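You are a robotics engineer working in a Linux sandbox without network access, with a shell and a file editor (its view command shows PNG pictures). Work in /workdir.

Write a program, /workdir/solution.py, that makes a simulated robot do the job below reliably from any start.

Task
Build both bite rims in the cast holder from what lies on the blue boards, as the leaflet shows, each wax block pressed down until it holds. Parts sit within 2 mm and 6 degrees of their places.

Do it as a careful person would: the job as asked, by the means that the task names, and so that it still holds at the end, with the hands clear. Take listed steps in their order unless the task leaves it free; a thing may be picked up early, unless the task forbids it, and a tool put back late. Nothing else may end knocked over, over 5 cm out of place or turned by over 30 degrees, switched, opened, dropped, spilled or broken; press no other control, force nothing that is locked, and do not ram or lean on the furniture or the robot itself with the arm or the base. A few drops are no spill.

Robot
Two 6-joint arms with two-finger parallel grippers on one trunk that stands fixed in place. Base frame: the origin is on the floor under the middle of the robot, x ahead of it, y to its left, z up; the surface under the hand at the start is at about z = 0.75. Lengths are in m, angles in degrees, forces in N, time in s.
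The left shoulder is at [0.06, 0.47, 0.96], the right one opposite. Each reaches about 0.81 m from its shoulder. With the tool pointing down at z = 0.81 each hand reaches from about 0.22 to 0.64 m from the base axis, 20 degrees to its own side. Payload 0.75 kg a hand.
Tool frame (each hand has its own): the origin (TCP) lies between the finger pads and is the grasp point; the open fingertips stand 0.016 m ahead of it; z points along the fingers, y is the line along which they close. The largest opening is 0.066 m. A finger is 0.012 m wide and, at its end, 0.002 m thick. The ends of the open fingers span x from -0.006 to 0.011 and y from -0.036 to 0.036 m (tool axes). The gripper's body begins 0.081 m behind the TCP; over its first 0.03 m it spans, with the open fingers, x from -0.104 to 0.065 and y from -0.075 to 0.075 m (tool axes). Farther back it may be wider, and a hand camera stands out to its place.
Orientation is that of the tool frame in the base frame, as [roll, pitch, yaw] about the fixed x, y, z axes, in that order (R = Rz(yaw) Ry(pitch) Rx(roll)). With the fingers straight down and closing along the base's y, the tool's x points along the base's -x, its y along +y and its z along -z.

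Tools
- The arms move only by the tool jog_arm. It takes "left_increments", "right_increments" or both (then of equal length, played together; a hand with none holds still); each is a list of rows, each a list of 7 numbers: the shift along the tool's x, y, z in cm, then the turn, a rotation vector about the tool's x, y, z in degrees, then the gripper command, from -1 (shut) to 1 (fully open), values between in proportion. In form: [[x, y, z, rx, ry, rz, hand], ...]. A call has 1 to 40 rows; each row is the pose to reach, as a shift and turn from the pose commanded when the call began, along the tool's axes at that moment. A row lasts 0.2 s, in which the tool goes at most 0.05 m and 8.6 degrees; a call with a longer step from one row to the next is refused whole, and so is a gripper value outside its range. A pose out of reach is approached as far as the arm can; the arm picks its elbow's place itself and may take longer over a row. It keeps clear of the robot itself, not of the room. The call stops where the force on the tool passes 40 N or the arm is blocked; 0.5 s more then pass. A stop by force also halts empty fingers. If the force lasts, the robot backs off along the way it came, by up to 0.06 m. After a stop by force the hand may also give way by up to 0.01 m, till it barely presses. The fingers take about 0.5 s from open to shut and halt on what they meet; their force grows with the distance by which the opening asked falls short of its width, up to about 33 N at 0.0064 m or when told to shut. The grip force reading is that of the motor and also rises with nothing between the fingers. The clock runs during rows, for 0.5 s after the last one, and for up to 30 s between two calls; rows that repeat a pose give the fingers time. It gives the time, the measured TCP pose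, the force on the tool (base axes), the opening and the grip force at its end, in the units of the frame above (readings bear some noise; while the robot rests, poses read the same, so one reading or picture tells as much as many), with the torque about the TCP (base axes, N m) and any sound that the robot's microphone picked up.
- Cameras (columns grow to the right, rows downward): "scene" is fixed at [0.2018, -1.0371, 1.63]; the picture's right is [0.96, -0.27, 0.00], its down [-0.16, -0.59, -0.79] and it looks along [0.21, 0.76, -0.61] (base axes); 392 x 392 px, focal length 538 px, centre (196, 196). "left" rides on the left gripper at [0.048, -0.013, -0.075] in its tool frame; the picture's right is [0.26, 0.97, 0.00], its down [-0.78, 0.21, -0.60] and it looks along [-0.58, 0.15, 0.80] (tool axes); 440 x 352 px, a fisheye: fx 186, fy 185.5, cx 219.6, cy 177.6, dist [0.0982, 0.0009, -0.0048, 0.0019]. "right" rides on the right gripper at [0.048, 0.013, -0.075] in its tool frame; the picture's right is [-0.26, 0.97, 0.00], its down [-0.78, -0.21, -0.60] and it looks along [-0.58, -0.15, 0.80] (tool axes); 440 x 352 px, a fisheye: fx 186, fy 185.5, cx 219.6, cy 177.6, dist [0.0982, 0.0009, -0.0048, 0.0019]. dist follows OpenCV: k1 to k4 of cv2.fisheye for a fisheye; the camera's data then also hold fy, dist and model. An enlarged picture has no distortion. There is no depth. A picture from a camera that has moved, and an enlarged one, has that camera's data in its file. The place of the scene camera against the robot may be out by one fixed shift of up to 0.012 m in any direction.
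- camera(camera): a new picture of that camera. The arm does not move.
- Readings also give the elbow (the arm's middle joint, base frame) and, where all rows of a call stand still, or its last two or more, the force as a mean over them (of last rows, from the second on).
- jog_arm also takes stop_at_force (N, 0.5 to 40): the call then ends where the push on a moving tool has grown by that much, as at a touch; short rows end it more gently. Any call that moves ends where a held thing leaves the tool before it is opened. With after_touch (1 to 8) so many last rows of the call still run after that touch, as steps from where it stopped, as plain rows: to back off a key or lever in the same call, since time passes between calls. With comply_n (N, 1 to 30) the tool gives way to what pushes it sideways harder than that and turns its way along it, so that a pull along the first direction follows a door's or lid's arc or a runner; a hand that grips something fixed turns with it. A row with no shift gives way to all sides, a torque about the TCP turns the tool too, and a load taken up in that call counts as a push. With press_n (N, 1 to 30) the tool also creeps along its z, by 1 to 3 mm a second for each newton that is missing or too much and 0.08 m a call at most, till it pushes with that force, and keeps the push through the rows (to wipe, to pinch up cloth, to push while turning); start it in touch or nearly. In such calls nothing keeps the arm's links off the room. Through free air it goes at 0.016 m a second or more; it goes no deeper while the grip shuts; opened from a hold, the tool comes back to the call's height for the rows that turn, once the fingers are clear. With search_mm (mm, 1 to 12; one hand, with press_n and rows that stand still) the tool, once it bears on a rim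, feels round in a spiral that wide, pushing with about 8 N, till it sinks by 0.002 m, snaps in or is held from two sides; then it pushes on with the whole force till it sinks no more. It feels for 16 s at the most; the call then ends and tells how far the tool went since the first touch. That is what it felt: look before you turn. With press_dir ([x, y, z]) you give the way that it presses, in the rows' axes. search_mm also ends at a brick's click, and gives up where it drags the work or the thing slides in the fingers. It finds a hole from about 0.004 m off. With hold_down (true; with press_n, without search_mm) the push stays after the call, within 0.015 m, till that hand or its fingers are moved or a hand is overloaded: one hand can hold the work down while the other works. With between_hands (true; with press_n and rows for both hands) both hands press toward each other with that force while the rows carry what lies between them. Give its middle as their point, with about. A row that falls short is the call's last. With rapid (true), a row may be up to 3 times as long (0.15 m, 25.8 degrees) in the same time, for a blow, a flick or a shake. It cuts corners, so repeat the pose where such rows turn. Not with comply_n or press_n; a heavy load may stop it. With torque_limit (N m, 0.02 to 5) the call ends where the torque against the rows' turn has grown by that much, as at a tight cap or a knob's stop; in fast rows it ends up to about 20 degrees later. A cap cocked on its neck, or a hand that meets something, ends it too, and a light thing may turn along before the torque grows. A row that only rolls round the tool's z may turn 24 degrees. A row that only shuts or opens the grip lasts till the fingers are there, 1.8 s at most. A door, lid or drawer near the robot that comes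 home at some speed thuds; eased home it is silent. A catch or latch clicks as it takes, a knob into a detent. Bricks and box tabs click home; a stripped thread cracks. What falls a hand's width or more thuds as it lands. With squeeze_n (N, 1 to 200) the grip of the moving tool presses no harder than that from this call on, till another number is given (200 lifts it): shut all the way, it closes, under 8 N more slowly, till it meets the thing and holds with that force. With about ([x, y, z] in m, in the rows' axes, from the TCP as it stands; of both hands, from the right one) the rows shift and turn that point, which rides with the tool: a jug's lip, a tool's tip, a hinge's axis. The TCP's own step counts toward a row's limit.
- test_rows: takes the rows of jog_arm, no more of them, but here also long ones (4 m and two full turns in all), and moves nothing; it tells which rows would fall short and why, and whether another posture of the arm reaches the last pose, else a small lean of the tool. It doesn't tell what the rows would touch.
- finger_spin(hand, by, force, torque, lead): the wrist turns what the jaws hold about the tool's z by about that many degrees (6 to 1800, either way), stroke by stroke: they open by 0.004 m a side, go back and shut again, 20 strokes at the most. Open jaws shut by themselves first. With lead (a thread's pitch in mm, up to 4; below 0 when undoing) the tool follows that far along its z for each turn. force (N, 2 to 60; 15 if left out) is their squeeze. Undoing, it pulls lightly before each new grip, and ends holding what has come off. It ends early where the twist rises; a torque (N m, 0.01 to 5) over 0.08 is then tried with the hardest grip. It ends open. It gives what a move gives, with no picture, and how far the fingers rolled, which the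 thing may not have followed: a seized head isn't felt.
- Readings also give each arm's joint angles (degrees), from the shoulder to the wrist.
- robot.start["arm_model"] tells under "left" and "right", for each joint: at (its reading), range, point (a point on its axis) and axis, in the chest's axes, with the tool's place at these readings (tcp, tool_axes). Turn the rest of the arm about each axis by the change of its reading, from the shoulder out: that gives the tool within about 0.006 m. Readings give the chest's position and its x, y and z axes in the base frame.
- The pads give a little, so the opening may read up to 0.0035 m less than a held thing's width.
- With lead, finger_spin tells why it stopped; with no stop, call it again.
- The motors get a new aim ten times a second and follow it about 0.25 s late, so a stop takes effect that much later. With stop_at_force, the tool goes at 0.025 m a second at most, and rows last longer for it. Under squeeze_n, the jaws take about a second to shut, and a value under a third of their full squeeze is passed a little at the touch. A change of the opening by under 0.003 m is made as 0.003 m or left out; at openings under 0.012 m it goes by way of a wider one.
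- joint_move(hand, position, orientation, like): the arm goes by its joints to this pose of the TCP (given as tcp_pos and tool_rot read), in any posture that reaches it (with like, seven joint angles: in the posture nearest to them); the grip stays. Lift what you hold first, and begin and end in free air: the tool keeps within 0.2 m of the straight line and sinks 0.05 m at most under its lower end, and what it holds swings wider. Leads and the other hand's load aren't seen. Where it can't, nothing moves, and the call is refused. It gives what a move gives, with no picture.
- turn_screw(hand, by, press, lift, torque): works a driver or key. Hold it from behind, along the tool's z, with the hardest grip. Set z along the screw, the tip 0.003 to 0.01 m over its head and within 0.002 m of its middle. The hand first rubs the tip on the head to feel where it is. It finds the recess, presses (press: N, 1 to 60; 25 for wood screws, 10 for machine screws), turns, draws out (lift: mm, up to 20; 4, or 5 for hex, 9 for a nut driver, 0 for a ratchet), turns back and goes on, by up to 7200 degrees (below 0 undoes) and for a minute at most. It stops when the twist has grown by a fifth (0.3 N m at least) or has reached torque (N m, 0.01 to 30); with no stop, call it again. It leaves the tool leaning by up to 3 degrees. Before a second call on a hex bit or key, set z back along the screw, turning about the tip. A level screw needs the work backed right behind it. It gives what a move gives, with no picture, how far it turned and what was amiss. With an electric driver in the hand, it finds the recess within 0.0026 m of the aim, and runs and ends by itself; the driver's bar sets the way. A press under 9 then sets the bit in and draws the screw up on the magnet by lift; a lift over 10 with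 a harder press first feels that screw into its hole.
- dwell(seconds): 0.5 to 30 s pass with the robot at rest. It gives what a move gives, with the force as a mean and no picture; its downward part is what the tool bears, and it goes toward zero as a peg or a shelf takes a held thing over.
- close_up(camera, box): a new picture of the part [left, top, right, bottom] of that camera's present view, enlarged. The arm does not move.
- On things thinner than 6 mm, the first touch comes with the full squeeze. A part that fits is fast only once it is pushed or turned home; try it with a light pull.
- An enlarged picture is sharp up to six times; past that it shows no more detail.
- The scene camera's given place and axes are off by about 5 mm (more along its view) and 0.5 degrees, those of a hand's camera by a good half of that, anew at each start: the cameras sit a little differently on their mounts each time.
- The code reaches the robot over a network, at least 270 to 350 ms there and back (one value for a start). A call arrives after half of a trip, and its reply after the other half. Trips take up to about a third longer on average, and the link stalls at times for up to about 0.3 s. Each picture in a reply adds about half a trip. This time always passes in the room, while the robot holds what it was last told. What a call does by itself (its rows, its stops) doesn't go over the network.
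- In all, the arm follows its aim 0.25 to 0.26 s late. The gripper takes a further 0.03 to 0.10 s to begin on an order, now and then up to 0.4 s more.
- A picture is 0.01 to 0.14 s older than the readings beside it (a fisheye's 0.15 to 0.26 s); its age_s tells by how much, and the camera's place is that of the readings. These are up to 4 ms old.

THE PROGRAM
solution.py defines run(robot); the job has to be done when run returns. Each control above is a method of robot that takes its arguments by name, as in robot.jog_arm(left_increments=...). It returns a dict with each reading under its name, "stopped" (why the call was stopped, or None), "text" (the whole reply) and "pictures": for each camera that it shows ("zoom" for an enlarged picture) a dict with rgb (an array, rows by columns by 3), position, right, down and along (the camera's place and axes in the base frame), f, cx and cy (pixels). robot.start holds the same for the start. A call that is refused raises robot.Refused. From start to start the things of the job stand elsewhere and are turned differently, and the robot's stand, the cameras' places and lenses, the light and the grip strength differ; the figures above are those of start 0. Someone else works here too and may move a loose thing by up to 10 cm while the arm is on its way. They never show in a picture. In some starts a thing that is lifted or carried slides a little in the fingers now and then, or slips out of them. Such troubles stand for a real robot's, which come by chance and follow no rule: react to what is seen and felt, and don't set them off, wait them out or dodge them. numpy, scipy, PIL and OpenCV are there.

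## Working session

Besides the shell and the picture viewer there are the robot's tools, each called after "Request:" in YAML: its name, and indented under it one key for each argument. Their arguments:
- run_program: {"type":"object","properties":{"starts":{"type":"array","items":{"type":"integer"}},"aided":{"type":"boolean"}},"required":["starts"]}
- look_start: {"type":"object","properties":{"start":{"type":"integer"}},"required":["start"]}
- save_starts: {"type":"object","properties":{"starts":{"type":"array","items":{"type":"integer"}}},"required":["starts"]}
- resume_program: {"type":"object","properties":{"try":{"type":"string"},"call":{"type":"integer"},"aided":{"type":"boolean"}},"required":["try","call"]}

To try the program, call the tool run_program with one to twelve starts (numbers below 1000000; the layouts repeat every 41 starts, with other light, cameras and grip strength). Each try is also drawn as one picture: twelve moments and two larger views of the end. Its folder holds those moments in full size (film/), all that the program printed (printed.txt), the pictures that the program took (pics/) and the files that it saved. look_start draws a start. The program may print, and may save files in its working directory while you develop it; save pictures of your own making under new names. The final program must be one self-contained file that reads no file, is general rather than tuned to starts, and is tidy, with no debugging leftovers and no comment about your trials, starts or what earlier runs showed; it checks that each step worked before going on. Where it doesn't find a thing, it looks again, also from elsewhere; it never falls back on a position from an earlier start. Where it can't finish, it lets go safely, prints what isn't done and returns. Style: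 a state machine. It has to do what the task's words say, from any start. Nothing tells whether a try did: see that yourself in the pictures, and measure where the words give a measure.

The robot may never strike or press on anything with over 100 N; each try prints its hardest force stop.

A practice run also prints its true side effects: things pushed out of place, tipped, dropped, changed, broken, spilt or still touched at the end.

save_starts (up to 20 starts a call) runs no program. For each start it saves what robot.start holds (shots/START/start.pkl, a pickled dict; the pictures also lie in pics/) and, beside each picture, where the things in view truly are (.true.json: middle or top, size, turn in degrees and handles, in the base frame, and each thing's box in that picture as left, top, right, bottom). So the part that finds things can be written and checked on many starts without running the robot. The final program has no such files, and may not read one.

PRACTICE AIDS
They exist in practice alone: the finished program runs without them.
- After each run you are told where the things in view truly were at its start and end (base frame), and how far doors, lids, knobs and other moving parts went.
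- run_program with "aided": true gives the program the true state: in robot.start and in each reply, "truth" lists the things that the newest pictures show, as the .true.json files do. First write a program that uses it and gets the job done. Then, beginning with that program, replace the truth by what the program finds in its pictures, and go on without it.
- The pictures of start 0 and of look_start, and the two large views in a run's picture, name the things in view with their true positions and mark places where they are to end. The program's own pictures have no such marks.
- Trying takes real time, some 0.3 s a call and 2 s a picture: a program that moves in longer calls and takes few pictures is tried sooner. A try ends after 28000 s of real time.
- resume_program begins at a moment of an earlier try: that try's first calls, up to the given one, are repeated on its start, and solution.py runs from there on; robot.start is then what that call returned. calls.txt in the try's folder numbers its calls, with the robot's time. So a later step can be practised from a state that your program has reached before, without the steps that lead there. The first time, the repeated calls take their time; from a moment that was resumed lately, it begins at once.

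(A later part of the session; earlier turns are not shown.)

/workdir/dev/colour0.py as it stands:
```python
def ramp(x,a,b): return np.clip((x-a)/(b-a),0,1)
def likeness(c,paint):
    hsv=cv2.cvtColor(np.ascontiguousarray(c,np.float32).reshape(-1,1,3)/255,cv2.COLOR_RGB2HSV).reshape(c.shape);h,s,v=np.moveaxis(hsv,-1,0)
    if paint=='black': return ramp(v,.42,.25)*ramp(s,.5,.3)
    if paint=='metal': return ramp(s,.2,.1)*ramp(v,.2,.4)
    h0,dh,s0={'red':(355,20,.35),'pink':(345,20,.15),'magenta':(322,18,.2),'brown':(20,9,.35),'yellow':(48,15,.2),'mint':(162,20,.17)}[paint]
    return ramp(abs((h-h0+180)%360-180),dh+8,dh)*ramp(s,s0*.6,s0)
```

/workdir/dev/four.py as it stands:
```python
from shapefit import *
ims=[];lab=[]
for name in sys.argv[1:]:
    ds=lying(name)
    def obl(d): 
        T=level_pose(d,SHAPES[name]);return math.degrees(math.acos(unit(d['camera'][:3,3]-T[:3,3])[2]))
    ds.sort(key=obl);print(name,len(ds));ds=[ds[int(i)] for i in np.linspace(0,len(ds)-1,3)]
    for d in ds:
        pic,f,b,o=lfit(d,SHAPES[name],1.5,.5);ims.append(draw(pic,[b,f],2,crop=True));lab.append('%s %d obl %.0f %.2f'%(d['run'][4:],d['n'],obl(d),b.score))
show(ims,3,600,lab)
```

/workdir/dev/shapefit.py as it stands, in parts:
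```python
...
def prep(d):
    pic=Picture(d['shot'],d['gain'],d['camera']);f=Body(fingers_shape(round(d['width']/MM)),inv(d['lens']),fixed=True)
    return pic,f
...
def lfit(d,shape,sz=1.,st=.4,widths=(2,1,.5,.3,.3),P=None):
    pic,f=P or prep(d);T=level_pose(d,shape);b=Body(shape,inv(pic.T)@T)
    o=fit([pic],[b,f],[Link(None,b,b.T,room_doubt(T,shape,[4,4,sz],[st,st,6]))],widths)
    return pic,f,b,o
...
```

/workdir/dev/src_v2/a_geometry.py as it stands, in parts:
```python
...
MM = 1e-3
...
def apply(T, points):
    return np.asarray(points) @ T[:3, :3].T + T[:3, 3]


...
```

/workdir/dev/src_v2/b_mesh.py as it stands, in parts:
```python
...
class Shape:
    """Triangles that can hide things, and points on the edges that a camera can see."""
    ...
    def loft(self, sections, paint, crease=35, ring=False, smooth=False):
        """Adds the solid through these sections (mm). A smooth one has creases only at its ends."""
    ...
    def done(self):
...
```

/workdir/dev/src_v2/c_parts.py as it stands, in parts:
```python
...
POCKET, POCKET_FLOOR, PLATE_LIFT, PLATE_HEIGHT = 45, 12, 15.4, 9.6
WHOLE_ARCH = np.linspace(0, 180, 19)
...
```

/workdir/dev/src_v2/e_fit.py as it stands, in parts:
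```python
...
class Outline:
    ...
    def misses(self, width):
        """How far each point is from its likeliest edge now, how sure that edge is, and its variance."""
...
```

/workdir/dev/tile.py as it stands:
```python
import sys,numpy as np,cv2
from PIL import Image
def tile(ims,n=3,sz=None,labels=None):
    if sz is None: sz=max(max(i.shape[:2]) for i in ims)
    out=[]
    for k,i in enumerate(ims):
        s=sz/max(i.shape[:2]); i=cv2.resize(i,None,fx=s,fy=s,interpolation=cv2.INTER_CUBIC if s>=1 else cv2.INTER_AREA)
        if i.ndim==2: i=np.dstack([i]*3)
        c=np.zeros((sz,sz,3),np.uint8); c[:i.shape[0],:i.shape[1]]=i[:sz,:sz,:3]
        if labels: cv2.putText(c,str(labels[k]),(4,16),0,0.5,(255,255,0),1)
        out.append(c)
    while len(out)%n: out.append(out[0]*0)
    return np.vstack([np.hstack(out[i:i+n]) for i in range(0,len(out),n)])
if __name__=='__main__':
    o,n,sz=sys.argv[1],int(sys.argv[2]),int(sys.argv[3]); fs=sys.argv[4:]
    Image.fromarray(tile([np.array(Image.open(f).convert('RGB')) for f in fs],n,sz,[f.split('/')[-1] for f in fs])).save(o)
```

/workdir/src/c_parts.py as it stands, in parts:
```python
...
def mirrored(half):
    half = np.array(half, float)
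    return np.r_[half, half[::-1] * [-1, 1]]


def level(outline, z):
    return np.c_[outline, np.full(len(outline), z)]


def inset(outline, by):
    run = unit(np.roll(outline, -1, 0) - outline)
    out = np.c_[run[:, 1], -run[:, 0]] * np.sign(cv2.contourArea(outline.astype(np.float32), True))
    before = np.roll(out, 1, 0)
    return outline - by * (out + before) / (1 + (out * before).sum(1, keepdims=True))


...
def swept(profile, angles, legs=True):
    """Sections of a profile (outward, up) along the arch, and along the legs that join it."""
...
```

View /workdir/view/a.png

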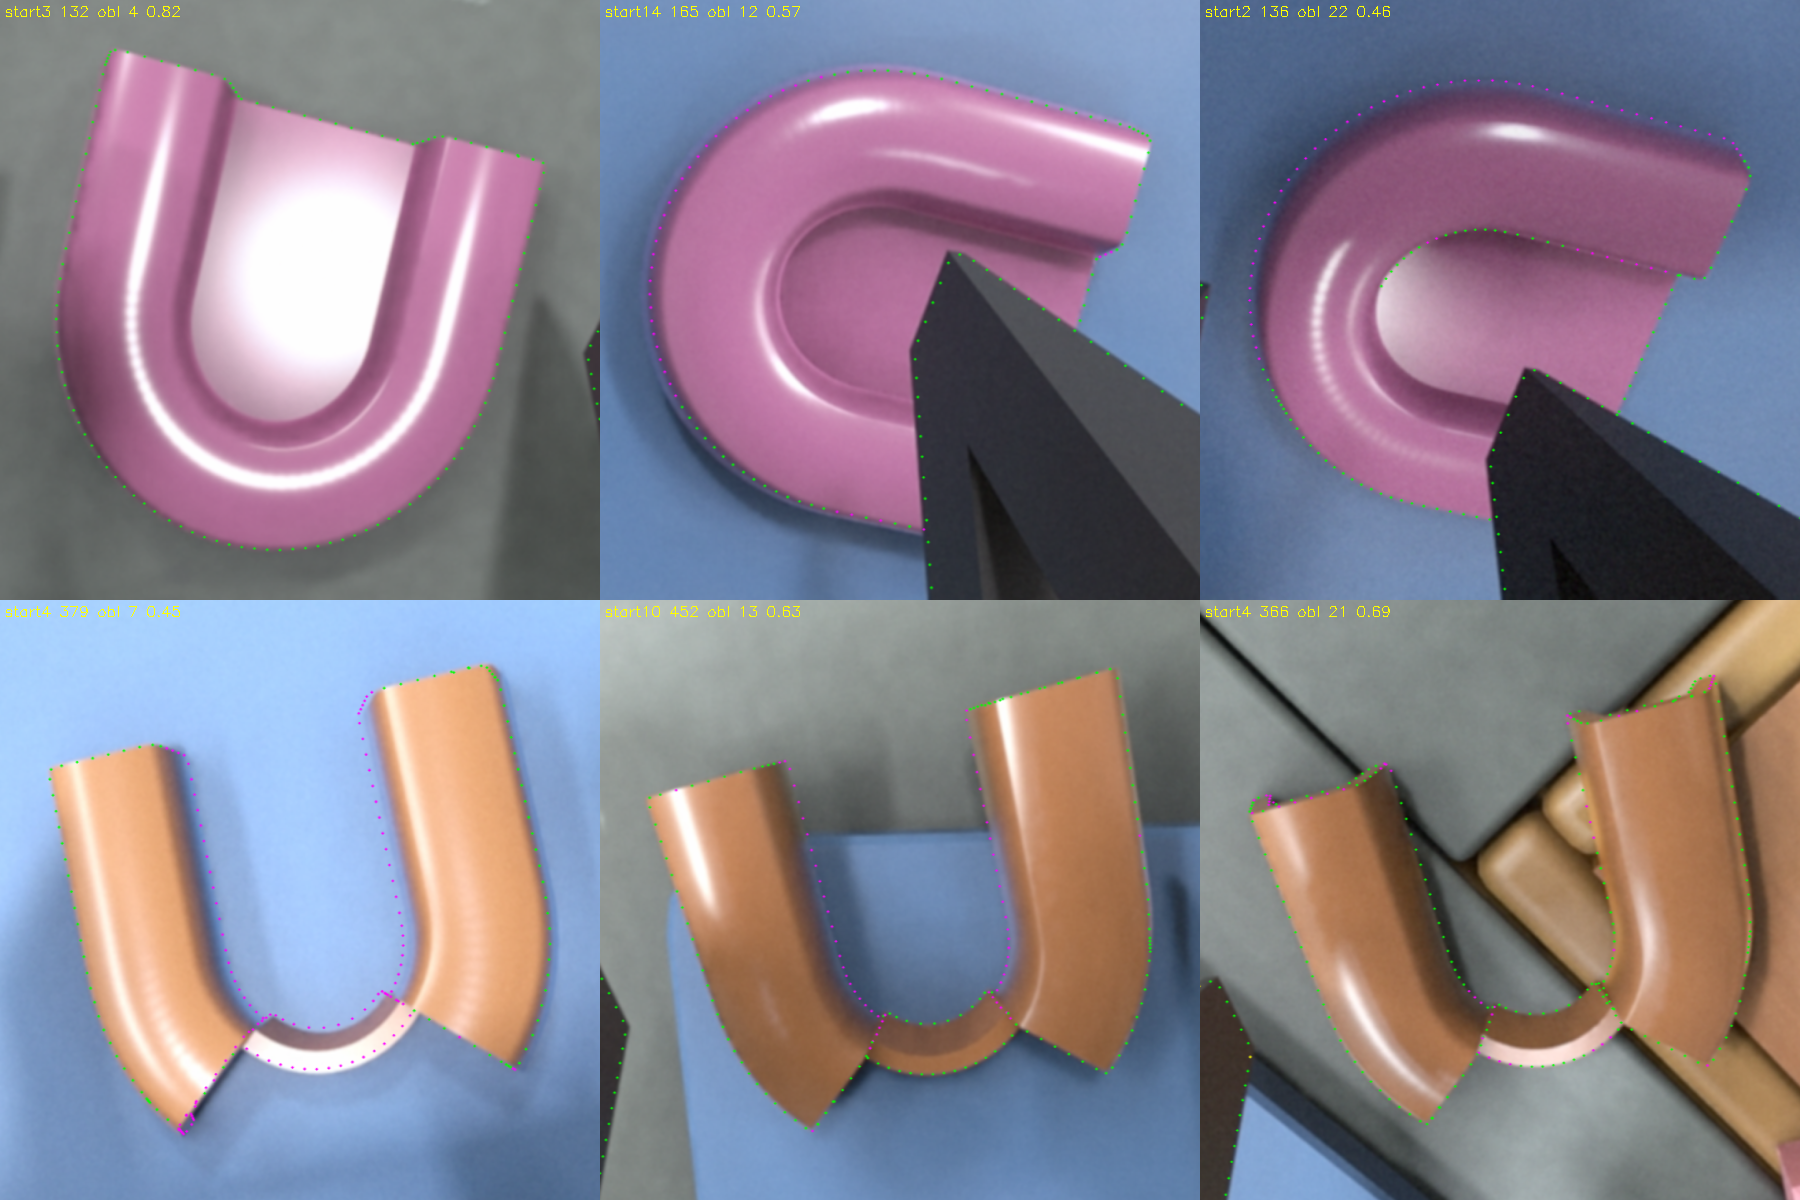

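```bash
cd /workdir/dev; export OMP_NUM_THREADS=1; cat > shapeopt2.py <<'E'
from shapefit import *
import vis
def plate(p,paint,palate):
    vis.LEG_END=p[4]
    outside = mirrored([(p[0], 0), (p[1], PLATE_HEIGHT - p[2]), (p[3], PLATE_HEIGHT)])
    channel = np.r_[outside, mirrored([(p[0]-1.8, 0), (4.9, PLATE_HEIGHT - 2)])[::-1]]
    shape = Shape()
    if palate:
        edge = swept([(-7.6, 0)], WHOLE_ARCH[::3])[:, 0, :2]
        shape.loft(swept(channel, WHOLE_ARCH), paint, smooth=True).loft([level(edge, p[5]), level(edge, p[6])], paint)
    else:
        shape.loft(swept(channel, np.linspace(0, 40+p[5], 5)), paint, smooth=True)
        shape.loft(swept(channel, np.linspace(140-p[5], 180, 5)), paint, smooth=True)
        shape.loft(swept([(p[6], 0), (p[7], p[10]), (p[8], p[10]), (p[9], 0)], np.linspace(40+p[5], 140-p[5], 9)), paint, smooth=True)
    return shape.done()
def cast(p,paint,teeth):
    vis.LEG_END=p[5]
    base = mirrored([(25, 29), (29, 25), (29, 0.8), (25, -14), (16, -24), (6.1, -28)])
    shape = Shape().loft([level(inset(base, 0.6), 0), level(base, 0.6), level(base, p[6])], paint, crease=50)
    shape.loft(swept(mirrored([(p[0], 10), (p[1], p[2]), (p[3], p[4])]), WHOLE_ARCH), paint, smooth=True)
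    if teeth: shape.loft(swept(mirrored([(3.5, 20), (4, 28), (1.5, 32)]), np.linspace(43, 137, 7)), None)
    return shape.done()
which=sys.argv[1]
name,make,p0={'upper':('upper baseplate',lambda p:plate(p,'magenta',1),[8.6,6.8,1,5.8,26.1,.6,1.5]),'lower':('lower baseplate',lambda p:plate(p,'brown',0),[8.6,6.8,1,5.8,26.1,4,-7,-5,-7.9,-9.8,6]),
 'mint':('mint upper jaw cast',lambda p:cast(p,'mint',0),[8.8,3.8,21.5,2.4,22.8,26.1,13])}[which]
ds=[d for d in D if d['truth']['name']==name and d['truth']['tilt']==0 and d['note']['held'] is None and (which=='mint' or not .76<d['truth']['centre'][2]<.77)];by={}
for d in ds: by.setdefault(d['run'],[]).append(d)
ds=[v[int(i)] for v in by.values() for i in np.linspace(0,len(v)-1,min(len(v),3))];PP=[prep(d) for d in ds];print(len(ds))
def ev(p):
    sh=make(p);S=[];Z=[]
    for d,P in zip(ds,PP):
        pic,f,b,o=lfit(d,sh,1.5,.5,(1.5,.7,.3),P);o=o[0];m,s,v=o.misses(.3*MM)
        w=o.length*s;S.append((b.score,math.sqrt(w@m**2/w.sum())*1e3));Z.append((apply(pic.T@b.T,sh.middle)[2]-d['truth']['centre'][2])*1e3)
    return np.mean(S,0),np.mean(Z),np.std(Z)
def cost(p):
    (s,r),z,sz=ev(p);return -s+r+.01*z*z
p=np.array(p0,float);print(p,ev(p))
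for step in(.3,.2,.1):
    for i in range(len(p)):
        e=np.eye(len(p))[i]*step;c=[cost(p-e),cost(p),cost(p+e)];den=c[0]-2*c[1]+c[2]
        p=p+e*(np.clip((c[0]-c[2])/(2*den),-1.5,1.5) if den>0 else (1 if c[2]<c[0] else -1))
    print(p,ev(p),flush=True)
E
(python shapeopt2.py upper; python shapeopt2.py mint) > /tmp/o1.txt 2>&1 & python shapeopt2.py lower > /tmp/o2.txt 2>&1; python four.py 'mint upper jaw cast' 'yellow lower jaw cast'; wait; cat /tmp/o1.txt /tmp/o2.txt
```

```text
mint upper jaw cast 22
yellow lower jaw cast 5
19
[ 8.6  6.8  1.   5.8 26.1  0.6  1.5] (array([0.79, 0.12]), np.float64(-0.5931542799844793), np.float64(0.8121323296132197))
[ 8.72  6.48  0.91  5.7  25.81  0.3   1.55] (array([0.78, 0.11]), np.float64(0.21701808237457365), np.float64(0.8985210547621008))
[ 8.65  6.6   1.11  5.9  25.84  0.5   1.49] (array([0.78, 0.11]), np.float64(0.2230207556791895), np.float64(0.8796951979191029))
[ 8.63  6.61  1.21  5.82 25.88  0.6   1.59] (array([0.78, 0.11]), np.float64(0.22208212864915336), np.float64(0.8887752597638147))
21
[ 8.8  3.8 21.5  2.4 22.8 26.1 13. ] (array([0.77, 0.11]), np.float64(0.796508344477309), np.float64(0.7274476736496127))
[ 8.67  3.7  21.45  2.7  22.55 26.12 13.05] (array([0.77, 0.11]), np.float64(0.6788639520893814), np.float64(0.7073364975977295))
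[ 8.65  3.71 21.54  2.5  22.35 26.11 13.08] (array([0.76, 0.11]), np.float64(0.5591068751861693), np.float64(0.7235094362435873))
[ 8.66  3.71 21.57  2.51 22.2  26.11 13.09] (array([0.76, 0.11]), np.float64(0.47838983971610577), np.float64(0.7251042631162267))
4
[ 8.6  6.8  1.   5.8 26.1  4.  -7.  -5.  -7.9 -9.8  6. ] (array([0.63, 0.14]), np.float64(-0.11982031351467914), np.float64(0.5192078158812474))
[ 8.44  6.72  0.99  5.68 25.67  3.92 -7.07 -4.82 -8.2  -9.59  6.03] (array([0.64, 0.12]), np.float64(0.7103916826357026), np.float64(0.6583172258620814))
[ 8.64  6.66  0.79  5.66 25.77  3.83 -7.03 -4.82 -8.4  -9.55  5.73] (array([0.63, 0.12]), np.float64(0.4855766750979651), np.float64(0.6275504998823487))
[ 8.58  6.56  0.79  5.56 25.75  3.83 -7.03 -4.8  -8.3  -9.6   5.81] (array([0.64, 0.11]), np.float64(0.773223036718812), np.float64(0.6418623195959209))
```

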